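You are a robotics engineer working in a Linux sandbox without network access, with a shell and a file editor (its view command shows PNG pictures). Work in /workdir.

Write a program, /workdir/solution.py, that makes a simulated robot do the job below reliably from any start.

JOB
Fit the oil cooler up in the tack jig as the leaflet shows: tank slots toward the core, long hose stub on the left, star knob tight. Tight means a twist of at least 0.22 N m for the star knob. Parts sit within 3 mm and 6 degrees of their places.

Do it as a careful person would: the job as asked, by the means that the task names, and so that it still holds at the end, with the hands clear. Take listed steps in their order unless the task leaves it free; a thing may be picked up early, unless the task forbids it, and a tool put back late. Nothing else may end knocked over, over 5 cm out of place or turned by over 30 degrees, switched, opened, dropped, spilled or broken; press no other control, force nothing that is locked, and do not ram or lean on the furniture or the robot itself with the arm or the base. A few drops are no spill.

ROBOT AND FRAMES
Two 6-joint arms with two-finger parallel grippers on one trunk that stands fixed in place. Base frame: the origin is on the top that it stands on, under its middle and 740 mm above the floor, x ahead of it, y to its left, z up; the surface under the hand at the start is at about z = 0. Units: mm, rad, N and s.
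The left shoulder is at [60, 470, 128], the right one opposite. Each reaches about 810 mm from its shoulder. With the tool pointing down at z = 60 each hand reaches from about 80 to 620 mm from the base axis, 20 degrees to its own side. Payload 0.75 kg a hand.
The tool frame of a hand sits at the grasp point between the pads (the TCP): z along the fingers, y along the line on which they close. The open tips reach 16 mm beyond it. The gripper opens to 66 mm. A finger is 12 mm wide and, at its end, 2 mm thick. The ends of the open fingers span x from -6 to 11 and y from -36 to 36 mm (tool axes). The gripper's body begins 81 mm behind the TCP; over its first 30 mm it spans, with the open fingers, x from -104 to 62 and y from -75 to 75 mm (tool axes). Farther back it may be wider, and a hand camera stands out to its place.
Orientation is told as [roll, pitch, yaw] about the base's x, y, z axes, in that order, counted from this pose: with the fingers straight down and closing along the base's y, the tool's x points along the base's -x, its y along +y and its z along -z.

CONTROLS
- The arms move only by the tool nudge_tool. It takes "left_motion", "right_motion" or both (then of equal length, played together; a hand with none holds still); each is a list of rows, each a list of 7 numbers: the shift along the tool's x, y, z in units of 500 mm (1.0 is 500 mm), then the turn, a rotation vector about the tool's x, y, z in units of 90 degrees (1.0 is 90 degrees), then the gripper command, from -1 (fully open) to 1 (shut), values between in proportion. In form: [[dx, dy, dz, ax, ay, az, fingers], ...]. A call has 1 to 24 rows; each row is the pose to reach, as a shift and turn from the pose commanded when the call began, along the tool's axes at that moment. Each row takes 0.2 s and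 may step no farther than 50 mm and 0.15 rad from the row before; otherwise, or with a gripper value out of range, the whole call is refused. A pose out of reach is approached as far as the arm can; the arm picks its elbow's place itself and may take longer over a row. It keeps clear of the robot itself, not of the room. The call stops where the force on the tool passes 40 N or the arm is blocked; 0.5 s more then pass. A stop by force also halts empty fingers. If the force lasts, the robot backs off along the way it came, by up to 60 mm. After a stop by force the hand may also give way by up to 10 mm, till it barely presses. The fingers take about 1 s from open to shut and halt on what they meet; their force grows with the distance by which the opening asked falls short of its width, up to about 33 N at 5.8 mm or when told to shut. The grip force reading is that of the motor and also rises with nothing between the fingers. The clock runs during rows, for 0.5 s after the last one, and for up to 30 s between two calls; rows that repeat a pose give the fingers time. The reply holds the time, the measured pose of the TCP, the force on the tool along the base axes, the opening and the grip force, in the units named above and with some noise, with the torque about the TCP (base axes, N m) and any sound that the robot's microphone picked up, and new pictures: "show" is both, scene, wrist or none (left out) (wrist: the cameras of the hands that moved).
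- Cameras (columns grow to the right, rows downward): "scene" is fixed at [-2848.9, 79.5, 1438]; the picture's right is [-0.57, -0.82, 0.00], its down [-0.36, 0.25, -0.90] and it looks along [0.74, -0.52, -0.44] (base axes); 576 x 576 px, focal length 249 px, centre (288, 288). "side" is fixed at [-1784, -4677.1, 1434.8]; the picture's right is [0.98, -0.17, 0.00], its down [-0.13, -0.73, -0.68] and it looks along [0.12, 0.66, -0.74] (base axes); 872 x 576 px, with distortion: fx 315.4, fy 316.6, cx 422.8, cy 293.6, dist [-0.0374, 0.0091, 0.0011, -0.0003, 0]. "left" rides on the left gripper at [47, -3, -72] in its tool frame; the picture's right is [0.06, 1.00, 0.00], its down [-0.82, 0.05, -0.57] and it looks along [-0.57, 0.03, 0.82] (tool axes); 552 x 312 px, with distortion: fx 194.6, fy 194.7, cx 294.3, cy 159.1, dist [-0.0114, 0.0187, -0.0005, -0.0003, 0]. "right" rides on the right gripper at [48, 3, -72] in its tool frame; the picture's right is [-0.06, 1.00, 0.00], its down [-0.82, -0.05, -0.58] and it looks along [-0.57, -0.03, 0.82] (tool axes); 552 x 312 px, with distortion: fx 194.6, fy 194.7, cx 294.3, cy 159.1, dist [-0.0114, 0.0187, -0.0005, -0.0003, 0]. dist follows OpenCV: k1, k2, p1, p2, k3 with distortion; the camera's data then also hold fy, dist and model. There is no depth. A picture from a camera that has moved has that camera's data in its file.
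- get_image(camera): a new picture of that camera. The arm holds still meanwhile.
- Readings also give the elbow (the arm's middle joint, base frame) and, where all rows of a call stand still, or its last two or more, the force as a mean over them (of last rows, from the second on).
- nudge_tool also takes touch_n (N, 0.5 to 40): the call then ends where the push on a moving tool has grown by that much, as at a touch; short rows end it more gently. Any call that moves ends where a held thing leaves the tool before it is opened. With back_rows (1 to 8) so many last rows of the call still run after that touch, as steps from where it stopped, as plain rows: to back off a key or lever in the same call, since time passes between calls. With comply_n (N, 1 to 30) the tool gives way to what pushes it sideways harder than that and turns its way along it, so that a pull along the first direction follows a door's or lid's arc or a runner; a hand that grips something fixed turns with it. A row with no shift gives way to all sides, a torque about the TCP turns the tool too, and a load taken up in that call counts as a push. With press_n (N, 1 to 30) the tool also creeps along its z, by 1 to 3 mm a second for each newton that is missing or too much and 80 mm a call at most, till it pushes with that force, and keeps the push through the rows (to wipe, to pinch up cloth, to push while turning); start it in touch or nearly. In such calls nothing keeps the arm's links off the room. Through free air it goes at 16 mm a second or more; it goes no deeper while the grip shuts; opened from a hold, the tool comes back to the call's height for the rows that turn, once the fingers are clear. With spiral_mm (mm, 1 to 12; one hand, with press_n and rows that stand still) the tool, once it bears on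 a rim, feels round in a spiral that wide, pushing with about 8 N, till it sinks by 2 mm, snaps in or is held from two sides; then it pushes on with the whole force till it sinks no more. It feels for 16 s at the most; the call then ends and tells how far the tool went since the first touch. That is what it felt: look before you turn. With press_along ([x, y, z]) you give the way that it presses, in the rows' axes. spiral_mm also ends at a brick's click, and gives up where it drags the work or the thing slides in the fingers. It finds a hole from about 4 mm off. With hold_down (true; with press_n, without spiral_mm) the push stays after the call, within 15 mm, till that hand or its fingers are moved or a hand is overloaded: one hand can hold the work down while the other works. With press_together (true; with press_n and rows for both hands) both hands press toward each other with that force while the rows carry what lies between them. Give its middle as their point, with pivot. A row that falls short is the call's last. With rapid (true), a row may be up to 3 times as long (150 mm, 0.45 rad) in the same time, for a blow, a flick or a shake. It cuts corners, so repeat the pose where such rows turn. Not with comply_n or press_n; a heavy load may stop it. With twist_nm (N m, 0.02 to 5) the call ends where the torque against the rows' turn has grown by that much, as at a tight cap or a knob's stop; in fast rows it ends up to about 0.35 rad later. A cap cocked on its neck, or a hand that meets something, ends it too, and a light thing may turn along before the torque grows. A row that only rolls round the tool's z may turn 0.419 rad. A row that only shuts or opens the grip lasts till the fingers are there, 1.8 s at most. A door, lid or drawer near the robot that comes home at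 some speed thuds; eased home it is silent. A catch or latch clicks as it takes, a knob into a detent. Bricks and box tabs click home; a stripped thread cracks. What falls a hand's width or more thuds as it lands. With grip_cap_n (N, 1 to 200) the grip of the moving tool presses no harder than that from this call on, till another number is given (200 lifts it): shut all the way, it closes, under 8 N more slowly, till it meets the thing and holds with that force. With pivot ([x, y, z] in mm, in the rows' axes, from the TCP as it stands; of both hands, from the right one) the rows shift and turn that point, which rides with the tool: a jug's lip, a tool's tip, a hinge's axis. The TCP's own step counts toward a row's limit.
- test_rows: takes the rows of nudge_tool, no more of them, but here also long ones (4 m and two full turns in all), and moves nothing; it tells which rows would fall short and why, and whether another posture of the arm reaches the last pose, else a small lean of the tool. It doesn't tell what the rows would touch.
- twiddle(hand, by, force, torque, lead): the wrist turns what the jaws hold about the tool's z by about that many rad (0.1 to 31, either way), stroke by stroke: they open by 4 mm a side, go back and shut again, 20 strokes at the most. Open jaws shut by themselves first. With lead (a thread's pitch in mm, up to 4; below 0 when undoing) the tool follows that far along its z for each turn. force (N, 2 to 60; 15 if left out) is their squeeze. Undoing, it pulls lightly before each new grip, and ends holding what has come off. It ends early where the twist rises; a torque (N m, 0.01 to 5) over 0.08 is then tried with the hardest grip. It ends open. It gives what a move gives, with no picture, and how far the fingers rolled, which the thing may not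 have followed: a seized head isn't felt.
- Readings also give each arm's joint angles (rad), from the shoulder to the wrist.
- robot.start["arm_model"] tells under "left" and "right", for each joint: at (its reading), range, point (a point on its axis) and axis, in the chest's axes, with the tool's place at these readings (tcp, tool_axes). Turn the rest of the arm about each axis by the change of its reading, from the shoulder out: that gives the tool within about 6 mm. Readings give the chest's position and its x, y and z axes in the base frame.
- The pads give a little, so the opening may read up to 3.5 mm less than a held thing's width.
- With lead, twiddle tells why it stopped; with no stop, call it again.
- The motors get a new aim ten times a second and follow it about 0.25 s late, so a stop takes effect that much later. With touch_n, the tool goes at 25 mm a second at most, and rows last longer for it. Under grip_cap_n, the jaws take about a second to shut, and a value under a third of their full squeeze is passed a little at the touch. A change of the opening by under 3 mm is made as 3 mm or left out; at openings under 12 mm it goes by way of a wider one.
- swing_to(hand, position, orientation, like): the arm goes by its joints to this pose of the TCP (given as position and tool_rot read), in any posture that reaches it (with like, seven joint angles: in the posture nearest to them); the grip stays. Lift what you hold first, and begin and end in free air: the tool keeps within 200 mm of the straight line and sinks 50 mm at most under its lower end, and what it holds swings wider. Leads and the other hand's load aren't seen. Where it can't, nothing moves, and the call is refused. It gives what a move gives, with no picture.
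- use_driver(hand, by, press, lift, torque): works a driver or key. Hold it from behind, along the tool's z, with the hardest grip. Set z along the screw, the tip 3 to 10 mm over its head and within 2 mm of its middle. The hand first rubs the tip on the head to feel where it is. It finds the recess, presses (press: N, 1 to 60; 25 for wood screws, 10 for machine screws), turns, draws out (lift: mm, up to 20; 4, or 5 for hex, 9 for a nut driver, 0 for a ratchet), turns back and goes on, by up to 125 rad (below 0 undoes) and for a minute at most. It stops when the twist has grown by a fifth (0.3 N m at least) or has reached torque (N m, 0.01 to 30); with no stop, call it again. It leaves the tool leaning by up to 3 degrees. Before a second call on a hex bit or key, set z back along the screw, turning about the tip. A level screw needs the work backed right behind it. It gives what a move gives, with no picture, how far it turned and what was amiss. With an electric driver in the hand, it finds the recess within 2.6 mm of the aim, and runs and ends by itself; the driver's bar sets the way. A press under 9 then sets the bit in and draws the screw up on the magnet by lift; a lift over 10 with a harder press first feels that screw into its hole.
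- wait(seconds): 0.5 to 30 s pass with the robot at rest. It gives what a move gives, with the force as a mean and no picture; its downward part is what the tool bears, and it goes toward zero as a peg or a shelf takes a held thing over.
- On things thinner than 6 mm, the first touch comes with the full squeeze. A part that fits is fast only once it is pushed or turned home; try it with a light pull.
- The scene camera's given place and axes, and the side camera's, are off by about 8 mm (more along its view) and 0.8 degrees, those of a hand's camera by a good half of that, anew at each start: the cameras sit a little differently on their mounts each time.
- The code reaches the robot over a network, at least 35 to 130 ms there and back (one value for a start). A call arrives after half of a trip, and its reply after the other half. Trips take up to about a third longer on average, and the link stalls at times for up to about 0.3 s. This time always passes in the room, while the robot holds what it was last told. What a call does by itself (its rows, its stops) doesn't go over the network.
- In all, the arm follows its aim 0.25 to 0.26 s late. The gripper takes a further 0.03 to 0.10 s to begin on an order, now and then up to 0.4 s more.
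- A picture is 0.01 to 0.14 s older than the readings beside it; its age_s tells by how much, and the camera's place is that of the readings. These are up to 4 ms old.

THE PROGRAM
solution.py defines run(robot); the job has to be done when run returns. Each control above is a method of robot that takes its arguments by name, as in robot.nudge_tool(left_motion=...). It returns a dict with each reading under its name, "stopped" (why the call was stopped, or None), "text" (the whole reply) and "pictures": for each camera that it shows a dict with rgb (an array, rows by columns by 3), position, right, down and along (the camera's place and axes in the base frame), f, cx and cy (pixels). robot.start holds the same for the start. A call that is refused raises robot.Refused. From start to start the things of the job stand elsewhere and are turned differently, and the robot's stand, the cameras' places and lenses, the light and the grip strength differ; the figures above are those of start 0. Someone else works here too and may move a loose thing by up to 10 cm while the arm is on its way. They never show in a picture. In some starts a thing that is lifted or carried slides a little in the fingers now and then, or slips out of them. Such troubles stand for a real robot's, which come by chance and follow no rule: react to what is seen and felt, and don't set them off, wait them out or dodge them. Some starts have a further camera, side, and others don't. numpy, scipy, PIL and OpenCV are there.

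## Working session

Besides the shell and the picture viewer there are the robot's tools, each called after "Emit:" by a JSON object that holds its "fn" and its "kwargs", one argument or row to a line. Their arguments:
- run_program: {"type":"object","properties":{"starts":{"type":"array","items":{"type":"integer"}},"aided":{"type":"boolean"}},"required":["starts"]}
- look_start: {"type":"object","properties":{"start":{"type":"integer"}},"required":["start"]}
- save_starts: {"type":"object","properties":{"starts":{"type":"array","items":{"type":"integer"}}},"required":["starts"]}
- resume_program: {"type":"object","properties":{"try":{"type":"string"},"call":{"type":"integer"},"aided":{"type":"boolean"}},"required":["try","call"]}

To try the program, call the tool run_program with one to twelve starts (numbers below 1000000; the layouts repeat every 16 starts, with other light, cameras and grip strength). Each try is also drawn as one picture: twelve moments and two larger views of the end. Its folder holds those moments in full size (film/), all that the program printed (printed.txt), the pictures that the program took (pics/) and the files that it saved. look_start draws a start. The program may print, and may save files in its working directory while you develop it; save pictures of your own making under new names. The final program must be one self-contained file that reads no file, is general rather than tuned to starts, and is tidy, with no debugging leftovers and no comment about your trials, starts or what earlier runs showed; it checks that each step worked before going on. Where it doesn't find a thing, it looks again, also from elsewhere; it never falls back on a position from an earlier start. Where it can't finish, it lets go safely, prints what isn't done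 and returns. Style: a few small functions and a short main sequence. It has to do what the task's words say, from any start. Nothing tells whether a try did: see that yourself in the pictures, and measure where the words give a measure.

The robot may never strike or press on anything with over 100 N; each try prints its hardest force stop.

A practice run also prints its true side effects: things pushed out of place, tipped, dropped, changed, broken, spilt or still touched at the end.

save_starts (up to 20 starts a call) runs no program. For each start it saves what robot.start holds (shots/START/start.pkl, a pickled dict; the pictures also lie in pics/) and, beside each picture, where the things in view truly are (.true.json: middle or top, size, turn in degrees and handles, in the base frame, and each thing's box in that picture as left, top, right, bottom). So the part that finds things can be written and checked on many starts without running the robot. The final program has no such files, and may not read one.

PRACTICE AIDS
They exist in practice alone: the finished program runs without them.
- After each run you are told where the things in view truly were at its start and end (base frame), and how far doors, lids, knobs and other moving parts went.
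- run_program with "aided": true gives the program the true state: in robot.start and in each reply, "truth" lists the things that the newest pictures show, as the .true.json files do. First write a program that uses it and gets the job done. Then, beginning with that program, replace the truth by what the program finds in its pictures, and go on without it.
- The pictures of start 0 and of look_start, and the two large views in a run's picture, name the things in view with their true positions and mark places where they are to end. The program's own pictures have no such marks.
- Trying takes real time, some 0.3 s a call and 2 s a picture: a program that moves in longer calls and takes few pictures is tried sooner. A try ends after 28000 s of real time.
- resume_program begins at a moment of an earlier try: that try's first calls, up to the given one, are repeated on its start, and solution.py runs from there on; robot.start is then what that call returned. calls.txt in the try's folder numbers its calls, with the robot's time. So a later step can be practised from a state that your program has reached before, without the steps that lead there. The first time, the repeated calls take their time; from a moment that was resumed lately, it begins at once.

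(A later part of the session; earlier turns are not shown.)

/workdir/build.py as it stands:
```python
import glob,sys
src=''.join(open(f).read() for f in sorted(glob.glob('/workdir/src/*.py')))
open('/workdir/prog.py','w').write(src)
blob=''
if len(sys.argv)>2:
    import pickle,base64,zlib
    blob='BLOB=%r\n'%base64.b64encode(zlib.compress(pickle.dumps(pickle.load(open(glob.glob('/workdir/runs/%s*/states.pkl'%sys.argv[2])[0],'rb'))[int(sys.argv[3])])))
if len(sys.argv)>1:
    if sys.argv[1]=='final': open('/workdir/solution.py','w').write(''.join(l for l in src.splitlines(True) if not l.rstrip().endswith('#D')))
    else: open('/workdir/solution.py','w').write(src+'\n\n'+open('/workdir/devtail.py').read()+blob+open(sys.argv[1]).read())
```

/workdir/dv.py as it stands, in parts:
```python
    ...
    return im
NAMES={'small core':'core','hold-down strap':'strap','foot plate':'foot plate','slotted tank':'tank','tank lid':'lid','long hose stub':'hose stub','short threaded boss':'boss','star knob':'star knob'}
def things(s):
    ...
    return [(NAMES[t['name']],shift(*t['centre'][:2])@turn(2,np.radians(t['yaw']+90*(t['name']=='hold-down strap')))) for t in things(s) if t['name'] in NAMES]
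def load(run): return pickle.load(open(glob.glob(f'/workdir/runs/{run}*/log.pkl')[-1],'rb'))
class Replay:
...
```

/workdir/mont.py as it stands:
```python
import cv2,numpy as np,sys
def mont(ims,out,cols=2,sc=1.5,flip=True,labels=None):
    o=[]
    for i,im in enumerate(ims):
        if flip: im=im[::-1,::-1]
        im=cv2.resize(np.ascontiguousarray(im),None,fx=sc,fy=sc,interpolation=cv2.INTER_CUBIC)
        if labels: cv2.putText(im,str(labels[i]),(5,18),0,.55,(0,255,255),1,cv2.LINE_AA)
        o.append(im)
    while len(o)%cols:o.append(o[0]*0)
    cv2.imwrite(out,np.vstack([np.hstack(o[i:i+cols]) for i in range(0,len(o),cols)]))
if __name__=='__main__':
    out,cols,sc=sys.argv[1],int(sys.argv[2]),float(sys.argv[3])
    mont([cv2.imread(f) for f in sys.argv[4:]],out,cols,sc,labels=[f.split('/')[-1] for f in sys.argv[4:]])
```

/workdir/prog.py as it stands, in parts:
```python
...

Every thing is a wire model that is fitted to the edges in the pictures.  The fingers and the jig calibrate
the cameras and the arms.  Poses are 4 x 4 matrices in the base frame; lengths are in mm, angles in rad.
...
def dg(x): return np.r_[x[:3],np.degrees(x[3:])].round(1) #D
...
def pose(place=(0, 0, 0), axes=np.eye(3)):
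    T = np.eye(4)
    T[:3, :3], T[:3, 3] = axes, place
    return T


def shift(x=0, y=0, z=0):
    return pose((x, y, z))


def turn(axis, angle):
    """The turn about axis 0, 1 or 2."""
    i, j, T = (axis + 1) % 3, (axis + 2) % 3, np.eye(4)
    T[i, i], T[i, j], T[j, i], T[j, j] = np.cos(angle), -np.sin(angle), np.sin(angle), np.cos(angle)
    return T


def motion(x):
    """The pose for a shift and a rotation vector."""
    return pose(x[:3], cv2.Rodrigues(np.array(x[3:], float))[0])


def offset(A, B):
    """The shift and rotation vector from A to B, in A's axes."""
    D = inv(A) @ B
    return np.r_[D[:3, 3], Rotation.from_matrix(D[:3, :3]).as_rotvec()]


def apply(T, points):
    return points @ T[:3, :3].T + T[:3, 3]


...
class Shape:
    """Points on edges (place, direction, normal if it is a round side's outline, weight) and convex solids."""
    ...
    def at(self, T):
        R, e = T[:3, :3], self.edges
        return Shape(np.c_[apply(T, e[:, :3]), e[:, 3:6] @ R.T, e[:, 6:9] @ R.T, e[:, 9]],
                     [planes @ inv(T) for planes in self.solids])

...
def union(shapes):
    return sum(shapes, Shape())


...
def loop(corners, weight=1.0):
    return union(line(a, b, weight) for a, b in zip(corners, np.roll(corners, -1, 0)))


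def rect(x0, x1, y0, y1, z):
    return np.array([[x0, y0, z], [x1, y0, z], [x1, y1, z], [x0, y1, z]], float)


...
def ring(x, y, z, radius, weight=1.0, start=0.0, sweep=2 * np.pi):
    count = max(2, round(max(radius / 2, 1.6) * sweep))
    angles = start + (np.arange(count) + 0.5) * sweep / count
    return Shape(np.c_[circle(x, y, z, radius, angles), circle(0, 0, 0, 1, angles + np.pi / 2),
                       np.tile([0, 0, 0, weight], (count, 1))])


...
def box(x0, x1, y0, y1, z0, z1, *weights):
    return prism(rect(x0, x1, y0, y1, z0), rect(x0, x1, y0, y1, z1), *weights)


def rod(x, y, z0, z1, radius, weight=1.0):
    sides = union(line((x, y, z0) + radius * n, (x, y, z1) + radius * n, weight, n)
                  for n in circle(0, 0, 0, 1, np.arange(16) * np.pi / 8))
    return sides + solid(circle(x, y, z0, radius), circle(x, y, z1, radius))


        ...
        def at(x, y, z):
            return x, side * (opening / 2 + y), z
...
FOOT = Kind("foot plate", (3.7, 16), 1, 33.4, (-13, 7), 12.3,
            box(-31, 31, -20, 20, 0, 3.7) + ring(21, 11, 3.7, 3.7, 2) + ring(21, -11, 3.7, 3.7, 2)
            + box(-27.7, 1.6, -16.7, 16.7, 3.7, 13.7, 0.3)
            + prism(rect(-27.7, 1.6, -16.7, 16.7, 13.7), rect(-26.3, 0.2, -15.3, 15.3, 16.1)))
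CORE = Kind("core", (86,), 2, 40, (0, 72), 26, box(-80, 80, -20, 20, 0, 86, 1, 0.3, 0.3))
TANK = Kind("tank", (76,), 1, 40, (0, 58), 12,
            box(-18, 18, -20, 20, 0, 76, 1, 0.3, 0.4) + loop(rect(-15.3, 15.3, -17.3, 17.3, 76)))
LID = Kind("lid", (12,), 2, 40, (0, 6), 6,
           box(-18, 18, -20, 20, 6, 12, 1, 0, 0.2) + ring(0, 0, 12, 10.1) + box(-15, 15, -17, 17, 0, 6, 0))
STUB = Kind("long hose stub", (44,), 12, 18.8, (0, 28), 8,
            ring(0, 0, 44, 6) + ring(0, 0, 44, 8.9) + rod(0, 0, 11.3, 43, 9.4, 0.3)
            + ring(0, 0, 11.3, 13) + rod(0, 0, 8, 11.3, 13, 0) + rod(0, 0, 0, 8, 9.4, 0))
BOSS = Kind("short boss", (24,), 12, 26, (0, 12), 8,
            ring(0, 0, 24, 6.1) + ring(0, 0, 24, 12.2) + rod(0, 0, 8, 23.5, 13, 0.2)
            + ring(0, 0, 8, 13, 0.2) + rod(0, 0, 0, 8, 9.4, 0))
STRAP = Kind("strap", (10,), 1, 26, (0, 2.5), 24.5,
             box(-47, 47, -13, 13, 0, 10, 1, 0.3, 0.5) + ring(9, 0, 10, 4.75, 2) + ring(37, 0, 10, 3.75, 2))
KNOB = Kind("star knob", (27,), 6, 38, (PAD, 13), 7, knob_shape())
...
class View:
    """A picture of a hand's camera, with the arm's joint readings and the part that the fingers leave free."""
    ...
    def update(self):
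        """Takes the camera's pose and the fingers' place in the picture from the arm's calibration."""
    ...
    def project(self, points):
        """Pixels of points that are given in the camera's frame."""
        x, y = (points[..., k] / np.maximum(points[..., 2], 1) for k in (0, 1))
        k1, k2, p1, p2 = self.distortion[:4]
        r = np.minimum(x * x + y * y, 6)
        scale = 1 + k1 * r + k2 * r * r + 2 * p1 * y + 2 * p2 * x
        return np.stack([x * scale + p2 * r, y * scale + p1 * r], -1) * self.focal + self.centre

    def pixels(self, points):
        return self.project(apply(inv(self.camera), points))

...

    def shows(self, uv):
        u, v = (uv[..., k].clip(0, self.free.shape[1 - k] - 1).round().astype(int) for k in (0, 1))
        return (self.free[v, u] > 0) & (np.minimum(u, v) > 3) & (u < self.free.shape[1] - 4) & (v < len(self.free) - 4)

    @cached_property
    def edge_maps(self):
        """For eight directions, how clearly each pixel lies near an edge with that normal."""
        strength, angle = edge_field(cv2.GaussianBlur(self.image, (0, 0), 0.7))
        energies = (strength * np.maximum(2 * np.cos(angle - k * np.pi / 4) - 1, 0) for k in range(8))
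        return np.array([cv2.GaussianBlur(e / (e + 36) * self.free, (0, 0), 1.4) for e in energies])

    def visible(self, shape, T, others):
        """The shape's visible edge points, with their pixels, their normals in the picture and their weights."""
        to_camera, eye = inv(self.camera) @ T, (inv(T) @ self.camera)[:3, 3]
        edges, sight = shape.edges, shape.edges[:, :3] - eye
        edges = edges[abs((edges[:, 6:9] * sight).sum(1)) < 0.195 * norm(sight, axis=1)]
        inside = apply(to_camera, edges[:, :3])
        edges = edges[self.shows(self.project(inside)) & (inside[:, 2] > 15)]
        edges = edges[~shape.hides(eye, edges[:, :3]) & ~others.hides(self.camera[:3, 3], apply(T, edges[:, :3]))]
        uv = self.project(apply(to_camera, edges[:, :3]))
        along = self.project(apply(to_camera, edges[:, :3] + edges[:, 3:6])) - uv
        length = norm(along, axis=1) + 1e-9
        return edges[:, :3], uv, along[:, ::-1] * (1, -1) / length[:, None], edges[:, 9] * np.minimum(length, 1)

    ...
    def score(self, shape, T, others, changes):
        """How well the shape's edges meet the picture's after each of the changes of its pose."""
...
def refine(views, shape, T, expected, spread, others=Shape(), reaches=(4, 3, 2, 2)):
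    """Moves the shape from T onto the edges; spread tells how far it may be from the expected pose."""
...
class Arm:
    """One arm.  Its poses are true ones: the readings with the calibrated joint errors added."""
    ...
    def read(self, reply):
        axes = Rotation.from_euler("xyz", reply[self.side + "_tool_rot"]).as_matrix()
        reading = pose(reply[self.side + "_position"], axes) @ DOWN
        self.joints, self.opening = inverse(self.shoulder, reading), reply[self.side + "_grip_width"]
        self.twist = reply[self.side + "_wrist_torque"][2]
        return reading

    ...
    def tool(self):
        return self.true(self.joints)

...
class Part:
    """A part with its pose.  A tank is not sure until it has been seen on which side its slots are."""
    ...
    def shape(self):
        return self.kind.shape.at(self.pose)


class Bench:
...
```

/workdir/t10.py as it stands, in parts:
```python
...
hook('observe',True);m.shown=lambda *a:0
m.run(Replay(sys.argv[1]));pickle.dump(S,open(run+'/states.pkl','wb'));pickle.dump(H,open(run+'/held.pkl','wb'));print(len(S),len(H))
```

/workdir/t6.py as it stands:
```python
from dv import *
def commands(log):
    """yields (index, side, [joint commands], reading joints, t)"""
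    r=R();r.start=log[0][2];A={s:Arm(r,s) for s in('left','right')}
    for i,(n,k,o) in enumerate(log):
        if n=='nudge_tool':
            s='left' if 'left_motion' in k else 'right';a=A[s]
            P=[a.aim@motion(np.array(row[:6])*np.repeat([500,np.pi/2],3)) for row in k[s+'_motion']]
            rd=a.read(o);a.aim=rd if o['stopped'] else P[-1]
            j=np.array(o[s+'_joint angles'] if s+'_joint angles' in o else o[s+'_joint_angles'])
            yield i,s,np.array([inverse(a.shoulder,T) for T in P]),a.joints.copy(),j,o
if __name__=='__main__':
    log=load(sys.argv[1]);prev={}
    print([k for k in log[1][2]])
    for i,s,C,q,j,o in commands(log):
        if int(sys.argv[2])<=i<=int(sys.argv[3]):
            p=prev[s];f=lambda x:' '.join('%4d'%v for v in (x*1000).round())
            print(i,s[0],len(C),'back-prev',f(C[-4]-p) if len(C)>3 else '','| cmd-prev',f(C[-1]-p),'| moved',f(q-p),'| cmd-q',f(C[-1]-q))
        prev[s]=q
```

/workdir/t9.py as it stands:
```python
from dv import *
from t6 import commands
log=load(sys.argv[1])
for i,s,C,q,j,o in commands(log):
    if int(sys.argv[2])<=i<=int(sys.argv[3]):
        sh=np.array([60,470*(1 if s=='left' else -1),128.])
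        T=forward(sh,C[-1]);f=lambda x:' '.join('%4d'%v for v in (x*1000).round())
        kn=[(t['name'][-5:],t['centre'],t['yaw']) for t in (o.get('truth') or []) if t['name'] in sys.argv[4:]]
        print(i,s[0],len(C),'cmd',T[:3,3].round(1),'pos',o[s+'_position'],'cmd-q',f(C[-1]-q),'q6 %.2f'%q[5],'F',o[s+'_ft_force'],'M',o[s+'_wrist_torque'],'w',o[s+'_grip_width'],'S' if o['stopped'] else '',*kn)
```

```bash
cd /workdir && cat > hd.py <<'EOF'
# data set of in-hand views
from dv import *
K={k.name:k for k in(FOOT,CORE,TANK,LID,STUB,BOSS,STRAP,KNOB)}
TN={'foot plate':'foot plate','core':'small core','tank':'slotted tank','lid':'tank lid','long hose stub':'long hose stub','short boss':'short threaded boss','strap':'hold-down strap','star knob':'star knob'}
def part(n,T,r): p=Part(K[n],T);p.sure=r;return p
def bench_of(d):
    b=Bench.__new__(Bench);b.arms=[]
    for x in d['arms']:
        a=Arm.__new__(Arm);a.__dict__.update(x);a.load=a.load and part(*a.load);b.arms.append(a)
    b.jig=d['jig'];b.leaflet=Shape(*d['leaflet']);b.loose=[part(*p) for p in d['loose']];b.fitted=[part(*p) for p in d['fitted']]
    return b
def dataset(*runs):
  for run in sorted(sum([glob.glob('/workdir/runs/%s*'%a) for a in runs],[])):
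    log=pickle.load(open(run+'/log.pkl','rb'));last=None
    for h in pickle.load(open(run+'/held.pkl','rb')):
        b=bench_of(h['state']);arm=b.arms[h['side']=='right'];o=log[h['n']][2];kind=arm.load.kind
        true_tool=h['seen']@inv(arm.load.pose)
        J=shift(248.5,50) if b.jig[0,3]>225 else shift(198.5,100);toJ=J@inv(b.jig)
        mid=(toJ@h['seen']@shift(z=kind.levels[-1]/2))[:3,3]
        t=[t for t in o['truth'] if t['name']==TN[kind.name] and norm(t['centre']-mid)<12]
        first=last is None or h['n']-last>12 or lastkind is not kind;last=h['n'];lastkind=kind
        yield dict(run=run[-7:].replace('start','').lstrip('_t'),n=h['n'],b=b,arm=arm,kind=kind,pic=o['pictures'][h['side']],before=h['before'],after=arm.load.pose,grip=h['grip'],tool=toJ@true_tool,truth=np.array(t[0]['centre']) if t else None,first=first)
def err(d,held):
    T=d['tool']@held@shift(z=d['kind'].levels[-1]/2)
    return T[:3,:3].T@(T[:3,3]-d['truth'])
if __name__=='__main__':
    D={}
    for d in dataset('015'):
        if d['truth'] is None: continue
        D.setdefault(d['kind'].name,[]).append(dg(offset(inv(d['grip']),d['after'])) if 0 else np.r_[d['after'][1,3],np.degrees(d['after'][1,[0,2]]),d['arm'].opening,d['arm'].sign])
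    for k,v in D.items():
        v=np.array(v)
        for s in (1,-1):
            u=v[v[:,-1]==s]
            if len(u):print(k,s,len(u),'median y,yaw,roll,w',np.median(u,0)[:4],'std',u.std(0)[:4])
EOF
python3 build.py; python3 hd.py
```

```text
foot plate 1 23 median y,yaw,roll,w [ 0.03 -0.18  0.1  32.3 ] std [0.09 0.16 0.15 0.1 ]
foot plate -1 21 median y,yaw,roll,w [-0.06  0.   -0.03 32.3 ] std [0.1  0.25 0.26 0.1 ]
core 1 33 median y,yaw,roll,w [-0.44 -0.4   0.31 39.8 ] std [0.27 0.16 0.17 0.08]
tank 1 33 median y,yaw,roll,w [ 0.13 -0.07 -0.12 39.3 ] std [0.61 0.18 0.48 0.11]
tank -1 23 median y,yaw,roll,w [-0.01  0.04  0.   39.2 ] std [0.55 0.18 0.49 0.08]
lid 1 63 median y,yaw,roll,w [-0.   -0.1  -0.05 39.3 ] std [0.66 0.25 0.29 0.15]
lid -1 7 median y,yaw,roll,w [-0.23  0.03  0.34 39.2 ] std [0.02 0.1  0.21 0.15]
long hose stub 1 16 median y,yaw,roll,w [-0.19  0.05  0.46 17.4 ] std [0.19 0.21 0.22 0.1 ]
short boss -1 17 median y,yaw,roll,w [-0.13  0.03  0.17 24.7 ] std [0.42 0.23 1.2  0.41]
strap 1 8 median y,yaw,roll,w [ 0.07 -0.25 -0.17 25.75] std [0.08 0.14 0.14 0.05]
star knob 1 26 median y,yaw,roll,w [-0.26  0.81  0.66 36.7 ] std [0.35 0.99 0.6  0.11]
```

```bash
cd /workdir && python3 - <<'EOF'
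s=open('src/b_vision.py').read()
s=s.replace('''    def shows(self, uv):
        u, v = (uv[..., k].clip(0, self.free.shape[1 - k] - 1).round().astype(int) for k in (0, 1))
        return (self.free[v, u] > 0) & (np.minimum(u, v) > 3) & (u < self.free.shape[1] - 4) & (v < len(self.free) - 4)
''','''    def cells(self, uv):
        """The rows and columns nearest to these pixels."""
        return tuple(uv[..., k].clip(0, self.free.shape[1 - k] - 1).round().astype(int) for k in (1, 0))

    def shows(self, uv, before_fingers=False):
        inside = ((uv > 4) & (uv < np.subtract(self.free.shape[::-1], 5))).all(-1)
        return inside & ((self.free[self.cells(uv)] > 0) | before_fingers)
''')
s=s.replace('''e / (e + 36) * self.free, (0, 0), 1.4)''','''e / (e + 36), (0, 0), 1.4)''')
s=s.replace('''        edges = edges[self.shows(self.project(inside)) & (inside[:, 2] > 15)]
''','''        between = abs(apply(self.arm.mount, inside)[:, 1]) < self.opening / 2 + 1.5
        edges = edges[self.shows(self.project(inside), between) & (inside[:, 2] > 15)]
''')
s=s.replace('''        u, v = (uv[..., k].clip(0, self.free.shape[1 - k] - 1).round().astype(int) for k in (0, 1))
        return self.edge_maps[direction, v, u] @ weight[every]''','''        return self.edge_maps[(direction, *self.cells(uv))] @ weight[every]''')
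open('src/b_vision.py','w').write(s)
EOF
python3 build.py
cat > h1.py <<'EOF'
from hd import *
import prog
def planar(D):
    x=offset(np.eye(4),D);return motion(x*(1,0,1,0,1,0))
def motions(draws):
    changes = np.tile(np.eye(4), (len(draws), 1, 1))
    changes[:, :3, :3], changes[:, :3, 3] = Rotation.from_rotvec(draws[:, 3:]).as_matrix(), draws[:, :3]
    return changes
def locate2(views, shape, expected, spread, others=Shape(), tries=3000,top=4):
    rng=np.random.default_rng(0);draws=rng.normal(size=(tries,6))*spread
    def sc(d): return sum(view.score(shape, expected, others, motions(d)) for view in views)
    best=draws[np.argsort(-sc(draws))[:20]]
    more=best[:,None]+rng.normal(size=(100,6))*spread*0.15;more[:,0]=best
    s=sc(more.reshape(-1,6)).reshape(20,100);best=more[np.arange(20),s.argmax(1)][np.argsort(-s.max(1))[:top]]
    fits = [refine(views, shape, expected @ change, expected, spread, others) for change in (np.eye(4), *motions(best))]
    return max(fits, key=lambda fit: fit.quality * np.sqrt(fit.seen))
def held(d,kind=None,shape=None,start=None):
    view=View(d['arm'],d['pic']);arm=d['arm'];shape=(shape or d['kind'].shape).at(inv(d['grip']))
    exp=arm.tool@planar((d['before'] if start is None else start)@d['grip'])
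    a=refine([view],shape,exp,exp,(2.5,.25,2.5,.004,.05,.004))
    b=locate2([view],shape,exp,np.array((7,.25,7,.004,.15,.004)))
    f=b if b.quality>a.quality+.04 else a
    return inv(arm.tool)@f.pose@inv(d['grip']),a,b,view
if __name__=='__main__':
    R={}
    for d in dataset('015'):
        if d['truth'] is None or (len(sys.argv)>1 and d['kind'].name.split()[-1] not in sys.argv[1:]): continue
        h,a,b,_=held(d);e=err(d,h);R.setdefault((d['kind'].name,d['run']),[]).append(np.r_[e,max(a.quality,b.quality)])
        if norm(e)>3.2: print(d['run'],d['n'],d['kind'].name,e,'old',err(d,d['after']),'%.2f %.2f'%(a.quality,b.quality))
    for k in sorted(R): print(k,len(R[k]),np.mean(R[k],0),np.std(R[k],0)[:3])
EOF
time python3 h1.py
```

```text
5 416 star knob [ 1.77 -0.23  3.29] old [ 1.59 -0.04  3.01] 0.43 0.43
5 419 star knob [ 1.7  -0.45  2.95] old [ 1.47 -0.24  2.71] 0.46 0.47
5 421 star knob [ 1.98 -0.85  2.47] old [ 1.76 -0.65  2.2 ] 0.43 0.44
5 436 star knob [ 2.62 -0.31  2.8 ] old [ 2.31 -0.02  2.64] 0.51 0.51
5 438 star knob [ 2.45 -0.25  2.39] old [2.14 0.   2.15] 0.53 0.53
('core', '10') 10 [-0.77 -0.68 -0.39  0.72] [0.31 0.27 0.42]
('core', '2') 4 [-0.75 -0.35 -0.12  0.73] [0.41 0.29 0.29]
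('core', '4') 4 [-0.57 -0.25  0.13  0.72] [0.36 0.33 0.13]
('core', '5') 3 [-1.32 -0.62 -0.89  0.73] [0.05 0.23 0.36]
('core', '6') 8 [-0.52 -0.33 -0.33  0.73] [0.27 0.33 0.48]
('core', '7') 4 [-1.17 -0.34 -0.72  0.71] [0.36 0.16 0.2 ]
('foot plate', '10') 7 [ 0.08 -0.11  0.38  0.66] [0.38 0.6  0.16]
('foot plate', '2') 7 [0.21 0.24 0.46 0.71] [0.25 0.62 0.36]
('foot plate', '4') 8 [0.3  0.07 0.69 0.65] [0.49 0.39 0.44]
('foot plate', '5') 8 [ 0.18 -0.11  0.45  0.68] [0.37 0.55 0.31]
('foot plate', '6') 8 [ 0.13 -0.07  0.28  0.68] [0.52 0.58 0.54]
('foot plate', '7') 6 [-0.22  0.03  0.06  0.67] [0.23 0.5  0.18]
('lid', '10') 12 [-1.11  0.27 -0.53  0.56] [0.33 0.72 0.36]
('lid', '2') 9 [-0.73 -0.31 -1.24  0.61] [0.26 0.24 0.32]
('lid', '4') 33 [ 0.44  0.1  -0.51  0.48] [0.84 0.34 0.38]
('lid', '5') 6 [-0.41  0.38 -1.08  0.55] [0.3  0.25 0.22]
('lid', '6') 10 [-0.92  0.09 -1.57  0.64] [0.31 0.39 0.24]
('long hose stub', '10') 3 [1.06 0.28 1.16 0.58] [0.36 0.17 0.49]
('long hose stub', '2') 3 [ 1.07 -0.34  0.98  0.55] [0.58 0.05 0.23]
('long hose stub', '4') 3 [1.99 0.33 1.08 0.51] [0.23 0.29 0.75]
('long hose stub', '5') 4 [1.16 0.56 1.23 0.65] [0.63 0.3  0.41]
('long hose stub', '6') 3 [ 1.6  -0.26  1.39  0.59] [0.58 0.44 0.36]
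('short boss', '10') 3 [-0.41  0.28  0.55  0.62] [0.39 0.1  0.33]
('short boss', '2') 3 [-0.7  -0.29 -0.6   0.62] [0.51 0.22 0.55]
('short boss', '4') 4 [-0.67 -0.39  0.01  0.65] [0.21 0.21 0.39]
('short boss', '5') 3 [-0.05 -0.68  0.33  0.52] [0.51 0.41 0.15]
('short boss', '6') 4 [-0.36  0.45 -0.08  0.58] [0.6  0.44 0.24]
('star knob', '10') 6 [ 0.84 -0.05  0.85  0.46] [0.34 0.21 0.45]
('star knob', '5') 20 [ 1.66 -0.1   2.16  0.5 ] [0.45 0.36 0.53]
('strap', '10') 4 [ 0.07 -0.35 -0.04  0.58] [0.44 0.25 0.46]
('strap', '5') 4 [-0.48 -0.38 -0.04  0.63] [0.42 0.23 0.23]
('tank', '10') 16 [-0.15 -0.2  -0.04  0.67] [0.28 0.8  0.39]
('tank', '2') 8 [-0.01 -0.17 -0.3   0.7 ] [0.37 0.44 0.31]
('tank', '4') 6 [ 0.28 -0.05  0.28  0.62] [0.93 0.2  0.2 ]
('tank', '5') 12 [-0.33  0.05 -0.14  0.7 ] [0.43 0.3  0.42]
('tank', '6') 8 [-0.53 -0.04 -0.27  0.71] [0.25 0.44 0.24]
('tank', '7') 6 [-0.29  0.    0.12  0.69] [0.24 0.5  0.37]
real	0m43.711s
user	0m56.311s
sys	0m1.898s
```

```bash
cd /workdir && cat > h2.py <<'EOF'
from h1 import *
from scipy.optimize import minimize
def knob(p):
    lobe = ring(p[0], 0, 27, p[1], 0.7, -1.4, 2.8) + ring(0, 0, 27, p[2], 0.7, 0.36, 0.33)
    lobe += ring(p[0], 0, p[5], p[3], 1, -1.7, 3.4) + rod(15, 0, 15.3, 25.5, 5.3, 0)
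    lobes = union(lobe.at(turn(2, k * np.pi / 3)) for k in range(6))
    return lobes + ring(0, 0, 27, p[4], 2) + rod(0, 0, 24, 27, 15.2, 0) + rod(0, 0, 0, 24, 10, 0)
M={'knob':(knob,[15,4.65,15.2,5.4,4.2,15.3]),
'stub':(lambda p:ring(0, 0, 44, p[0]) + ring(0, 0, 44, p[1]) + rod(0, 0, 11.3, 43, p[2], 0.3)+ ring(0, 0, p[4], p[3]) + rod(0, 0, 8, 11.3, 13, 0) + rod(0, 0, 0, 8, 9.4, 0),[6,8.9,9.4,13,11.3]),
'lid':(lambda p:box(-p[0],p[0],-p[1],p[1], 6, 12, 1, 0, 0.2) + ring(0, 0, 12, p[2]) + box(-15, 15, -17, 17, 0, 6, 0),[18,20,10.1]),
'boss':(lambda p:ring(0, 0, 24, p[0]) + ring(0, 0, 24, p[1]) + rod(0, 0, 8, 23.5, p[2], 0.2)+ ring(0, 0, 8, 13, 0.2) + rod(0, 0, 0, 8, 9.4, 0),[6.1,12.2,13]),
'core':(lambda p:box(-p[0],p[0],-p[1],p[1], 0, 86, 1, 0.3, 0.3),[80,20]),
'tank':(lambda p:box(-p[0],p[0],-p[1],p[1], 0, 76, 1, 0.3, 0.4) + loop(rect(-p[2],p[2], -p[3],p[3], 76)),[18,20,15.3,17.3]),
}
for name in sys.argv[1:]:
    f,p0=M[name];S=[];cnt={}
    for d in dataset('015'):
        if d['truth'] is None or d['kind'].name.split()[-1]!=name: continue
        cnt[d['run']]=cnt.get(d['run'],0)+1
        if cnt[d['run']]>6: continue
        h,a,b,view=held(d);e=err(d,h);T=d['arm'].tool@h
        los=(inv(T)@view.camera)[:3,3]-(0,0,d['kind'].levels[-1]);los/=norm(los)
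        S.append((d,view,T@shift(*(-los*(los@e))),h))
    def cost(p):
        sh=f(p);return -np.mean([refine([v],sh,T,T,(1,.3,.01,.004,.03,.004),reaches=(2,2)).quality for d,v,T,h in S])
    p=np.array(p0,float);c=cost(p);print(name,len(S),c)
    for st in(.3,.15,.15,.07):
        for i in range(len(p)):
            for sg in(1,-1):
                for _ in range(3):
                    q=p.copy();q[i]+=sg*st;k=cost(q)
                    if k<c:p,c=q,k
                    else:break
    print(p,c);R={}
    for d,v,T,h in S: R.setdefault(d['run'],[]).append(err(d,held(d,shape=f(p))[0]))
    print(*[np.mean(v,0).round(1) for v in R.values()])
EOF
(OMP_NUM_THREADS=1 python3 h2.py knob lid core > tmp/a.log & OMP_NUM_THREADS=1 python3 h2.py stub boss tank > tmp/b.log; wait); cat tmp/a.log tmp/b.log
```

```text
knob 12 -0.38080410622712096
[14.86  4.95 15.2   6.    4.35 14.79] -0.5131529873661491
[-0.1 -0.1 -0.2] [ 0.2 -0.1  1. ]
lid 30 -0.4659422956947211
[18.22 19.77  9.73] -0.5914211449939895
[-0.8 -0.2  0.1] [-0.3 -0.2 -0.1] [ 1.2 -0.1  0.3] [ 0.   0.3 -0.3] [-0.5  0.  -0.4]
core 27 -0.6357274691260202
[79.55 19.92] -0.6634908470002252
[-0.7 -0.8 -0.3] [-0.8 -0.3  0.2] [-0.6 -0.2  0.4] [-1.4 -0.6 -0.6] [-0.5 -0.3 -0.1] [-1.2 -0.4 -0.4]
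stub 16 -0.4272392813302097
[ 6.15  9.05  9.63 13.15 10.01] -0.5589416034478563
[ 0.2  0.2 -0.1] [ 0.2 -0.4 -0.2] [1.9 0.3 0.5] [0.8 0.6 0.4] [ 1.1 -0.3  0.4]
boss 17 -0.5770457348206519
[ 6.1  12.12 13.  ] -0.5957773813777683
[-0.2  0.3  0.8] [-0.5 -0.3 -0.1] [-0.6 -0.4  0.3] [ 0.1 -0.7  0.7] [-0.3  0.5  0.1]
tank 36 -0.6062131277355107
[18.   19.93 15.15 17.23] -0.6308203235588239
[ 0.1 -0.7  0. ] [-0.1 -0.3 -0.1] [ 0.4 -0.   0.5] [-0.2 -0.1  0.1] [-0.4 -0.2  0. ] [-0.2  0.   0.4]
```

```bash
cd /workdir && python3 t9.py 015_start10 668 720 'star knob' | cut -c1-230 | sed 's/  */ /g' | awk 'NR<10 || NR>32'; grep -h "how far\|went\|moving" runs/015_start10/*.txt | head
```

```text
668 l 6 cmd [244.9 100.8 141.9] pos [243.5, 101.4, 142.6] cmd-q 6 1 1 -9 -7 3 q6 0.55 F [-0.1, -0.8, 5.3] M [0.25, 0.01, 0.01] w 36.6 (' knob', [240.0, 100.0, 129.0], 149.0)
669 l 6 cmd [244.8 100.9 133.7] pos [243.5, 101.5, 142.6] cmd-q 5 15 10 -6 -18 4 q6 0.55 F [-3.5, 3.4, 16.3] M [0.41, 0.22, 0.03] w 36.6 (' knob', [240.0, 100.0, 129.0], 149.0)
671 l 1 cmd [243.4 101. 145. ] pos [243.4, 101.5, 142.6] cmd-q 3 -3 -4 -8 2 2 q6 0.55 F [-0.5, -1.5, -1.4] M [-0.18, -0.02, -0.09] w 36.6 (' knob', [240.0, 100.0, 129.0], 149.0)
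672 l 10 cmd [243.4 101. 145. ] pos [241.4, 105.1, 141.2] cmd-q 4 -3 -9 -9 -11 18 q6 2.58 F [-2.5, 5.1, -0.1] M [0.04, 0.05, 0.0] w 36.8 (' knob', [240.0, 100.0, 129.0], 32.0)
673 l 1 cmd [243.4 101. 144.6] pos [241.4, 105.1, 141.2] cmd-q 5 -2 -8 -10 -12 -1 q6 2.58 F [-4.0, 6.0, -2.0] M [-0.02, -0.06, -0.02] w 36.8 (' knob', [240.0, 100.0, 129.0], 32.0)
674 l 5 cmd [243.4 101. 144.6] pos [241.8, 104.4, 141.6] cmd-q 4 -2 -7 -9 -9 1 q6 2.58 F [-1.6, 2.2, -1.1] M [0.16, 0.03, 0.01] w 57.8 (' knob', [240.0, 100.0, 129.0], 32.0)
675 l 15 cmd [243.4 101. 144.6] pos [243.4, 103.4, 141.7] cmd-q 1 -3 -5 -7 -4 -7 q6 -2.65 F [-1.3, 0.9, -0.2] M [0.15, 0.07, -0.01] w 57.8 (' knob', [240.0, 100.0, 129.0], 32.0)
676 l 5 cmd [243.4 101. 144.6] pos [243.8, 103.5, 141.8] cmd-q 1 -3 -6 -10 -3 5 q6 -2.66 F [-1.7, 2.8, 0.0] M [-0.05, 0.03, -0.02] w 36.7 (' knob', [240.0, 100.0, 129.0], 33.0)
677 l 24 cmd [243.4 101. 144.6] pos [243.9, 104.0, 141.5] cmd-q 0 -2 -7 -8 -3 13 q6 2.59 F [0.9, -0.9, 0.4] M [0.14, 0.12, 0.01] w 37.0 (' knob', [240.0, 100.0, 128.0], 92.0)
701 l 5 cmd [243.4 100.9 139.4] pos [244.2, 101.9, 137.7] cmd-q 1 -2 -2 -8 1 4 q6 -2.65 F [1.2, -2.2, -0.4] M [0.18, -0.16, 0.03] w 36.8 (' knob', [240.0, 100.0, 123.0], -24.0)
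702 l 24 cmd [243.4 100.9 139.4] pos [245.5, 103.6, 136.4] cmd-q -3 -3 -6 -9 2 15 q6 2.59 F [1.6, -1.7, 0.3] M [0.23, 0.11, 0.03] w 37.0 (' knob', [240.0, 100.0, 122.0], 38.0)
703 l 1 cmd [243.4 100.9 139. ] pos [245.5, 103.5, 136.5] cmd-q -3 -2 -5 -9 0 -2 q6 2.59 F [-1.1, 3.7, -0.5] M [-0.1, -0.13, -0.02] w 37.0 (' knob', [240.0, 100.0, 122.0], 37.0)
704 l 5 cmd [243.4 100.9 139. ] pos [245.0, 103.1, 136.7] cmd-q -2 -4 -2 -8 -3 -2 q6 2.59 F [-1.2, 2.7, -1.7] M [-0.13, -0.11, -0.02] w 58.0 (' knob', [240.0, 100.0, 122.0], 37.0)
705 l 15 cmd [243.4 100.9 139. ] pos [244.0, 101.9, 136.9] cmd-q 2 -2 -4 -10 3 -2 q6 -2.65 F [-0.6, -2.1, 0.7] M [0.13, 0.02, -0.01] w 58.0 (' knob', [240.0, 100.0, 122.0], 37.0)
706 l 5 cmd [243.4 100.9 139. ] pos [244.3, 101.9, 136.9] cmd-q 1 -3 -3 -8 2 1 q6 -2.65 F [0.7, -2.1, 0.4] M [0.14, -0.05, 0.02] w 36.8 (' knob', [240.0, 100.0, 122.0], 37.0)
707 l 24 cmd [243.4 100.9 139. ] pos [245.8, 105.0, 135.8] cmd-q -4 -2 -7 -11 -3 656 q6 1.94 F [-0.4, 2.1, 0.9] M [-0.22, -0.12, -0.2] w 37.0 S (' knob', [240.0, 100.0, 122.0], 136.0)
708 l 2 cmd [243.4 100.9 139. ] pos [245.8, 105.1, 135.8] cmd-q -5 -2 -7 -9 -3 39 q6 1.94 F [-1.1, 4.7, -7.5] M [-0.12, -0.17, 0.02] w 37.0 (' knob', [240.0, 100.0, 122.0], 136.0)
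709 l 2 cmd [243.4 100.9 139. ] pos [245.8, 105.1, 135.8] cmd-q -6 -3 -7 -8 -4 60 q6 1.96 F [0.0, 3.1, -3.4] M [0.3, 0.04, 0.22] w 37.0 (' knob', [240.0, 100.0, 122.0], 135.0)
710 l 2 cmd [243.4 100.9 139. ] pos [245.9, 105.0, 135.8] cmd-q -6 -3 -6 -9 -4 65 q6 2.00 F [-1.0, 3.4, -4.6] M [0.28, 0.06, 0.23] w 37.0 (' knob', [240.0, 100.0, 122.0], 133.0)
711 l 2 cmd [243.4 100.9 139. ] pos [245.9, 104.9, 135.8] cmd-q -7 -3 -6 -6 -4 67 q6 2.04 F [-1.7, 2.7, -3.8] M [0.35, 0.05, 0.27] w 37.0 (' knob', [240.0, 100.0, 122.0], 131.0)
712 l 2 cmd [243.4 100.9 139. ] pos [245.9, 104.9, 135.8] cmd-q -7 -3 -6 -6 -3 72 q6 2.07 F [1.1, 1.6, -6.5] M [0.28, 0.0, 0.34] w 37.0 (' knob', [240.0, 100.0, 122.0], 129.0)
713 l 2 cmd [243.4 100.9 139. ] pos [246.0, 104.8, 135.8] cmd-q -8 -4 -5 -4 -5 71 q6 2.11 F [-0.6, 2.4, -3.9] M [0.34, 0.04, 0.35] w 37.0 (' knob', [240.0, 100.0, 122.0], 127.0)
714 l 2 cmd [243.4 100.9 139. ] pos [246.1, 104.8, 135.7] cmd-q -9 -4 -6 -2 -3 74 q6 2.15 F [-1.3, 3.2, -5.0] M [0.36, 0.03, 0.41] w 37.0 (' knob', [240.0, 100.0, 122.0], 125.0)
715 l 2 cmd [243.4 100.9 139. ] pos [246.3, 104.7, 135.7] cmd-q -10 -4 -5 -1 -4 80 q6 2.18 F [-0.5, 0.8, -0.7] M [0.28, 0.2, 0.42] w 37.1 (' knob', [240.0, 100.0, 122.0], 124.0)
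716 l 2 cmd [243.4 100.9 139. ] pos [246.4, 104.9, 135.9] cmd-q -10 -3 -6 -2 -3 83 q6 2.22 F [0.6, 1.3, -1.3] M [0.28, 0.19, 0.44] w 37.1 (' knob', [240.0, 100.0, 122.0], 122.0)
717 l 2 cmd [243.4 100.9 139. ] pos [246.6, 104.9, 135.9] cmd-q -11 -4 -5 -1 -3 82 q6 2.26 F [0.3, 0.7, -1.7] M [0.33, 0.19, 0.47] w 37.2 (' knob', [240.0, 100.0, 122.0], 121.0)
718 l 1 cmd [243.4 100.9 139. ] pos [246.8, 104.9, 135.9] cmd-q -10 -3 -6 -3 -2 10 q6 2.25 F [0.7, 4.1, -2.9] M [0.02, 0.08, -0.13] w 37.0 (' knob', [240.0, 100.0, 122.0], 121.0)
719 l 5 cmd [243.4 100.9 139. ] pos [244.3, 102.8, 136.2] cmd-q -3 -4 -4 -3 -1 24 q6 2.24 F [-0.1, 0.1, -0.6] M [0.18, 0.08, -0.04] w 58.0 (' knob', [240.0, 100.0, 122.0], 121.0)
720 l 5 cmd [244.4 102. 174. ] pos [244.1, 101.5, 167.6] cmd-q 3 -15 0 -3 -1 25 q6 2.21 F [-0.2, -0.4, -4.0] M [-0.14, -0.1, -0.04] w 58.0 (' knob', [240.0, 100.0, 122.0], 121.0)
```

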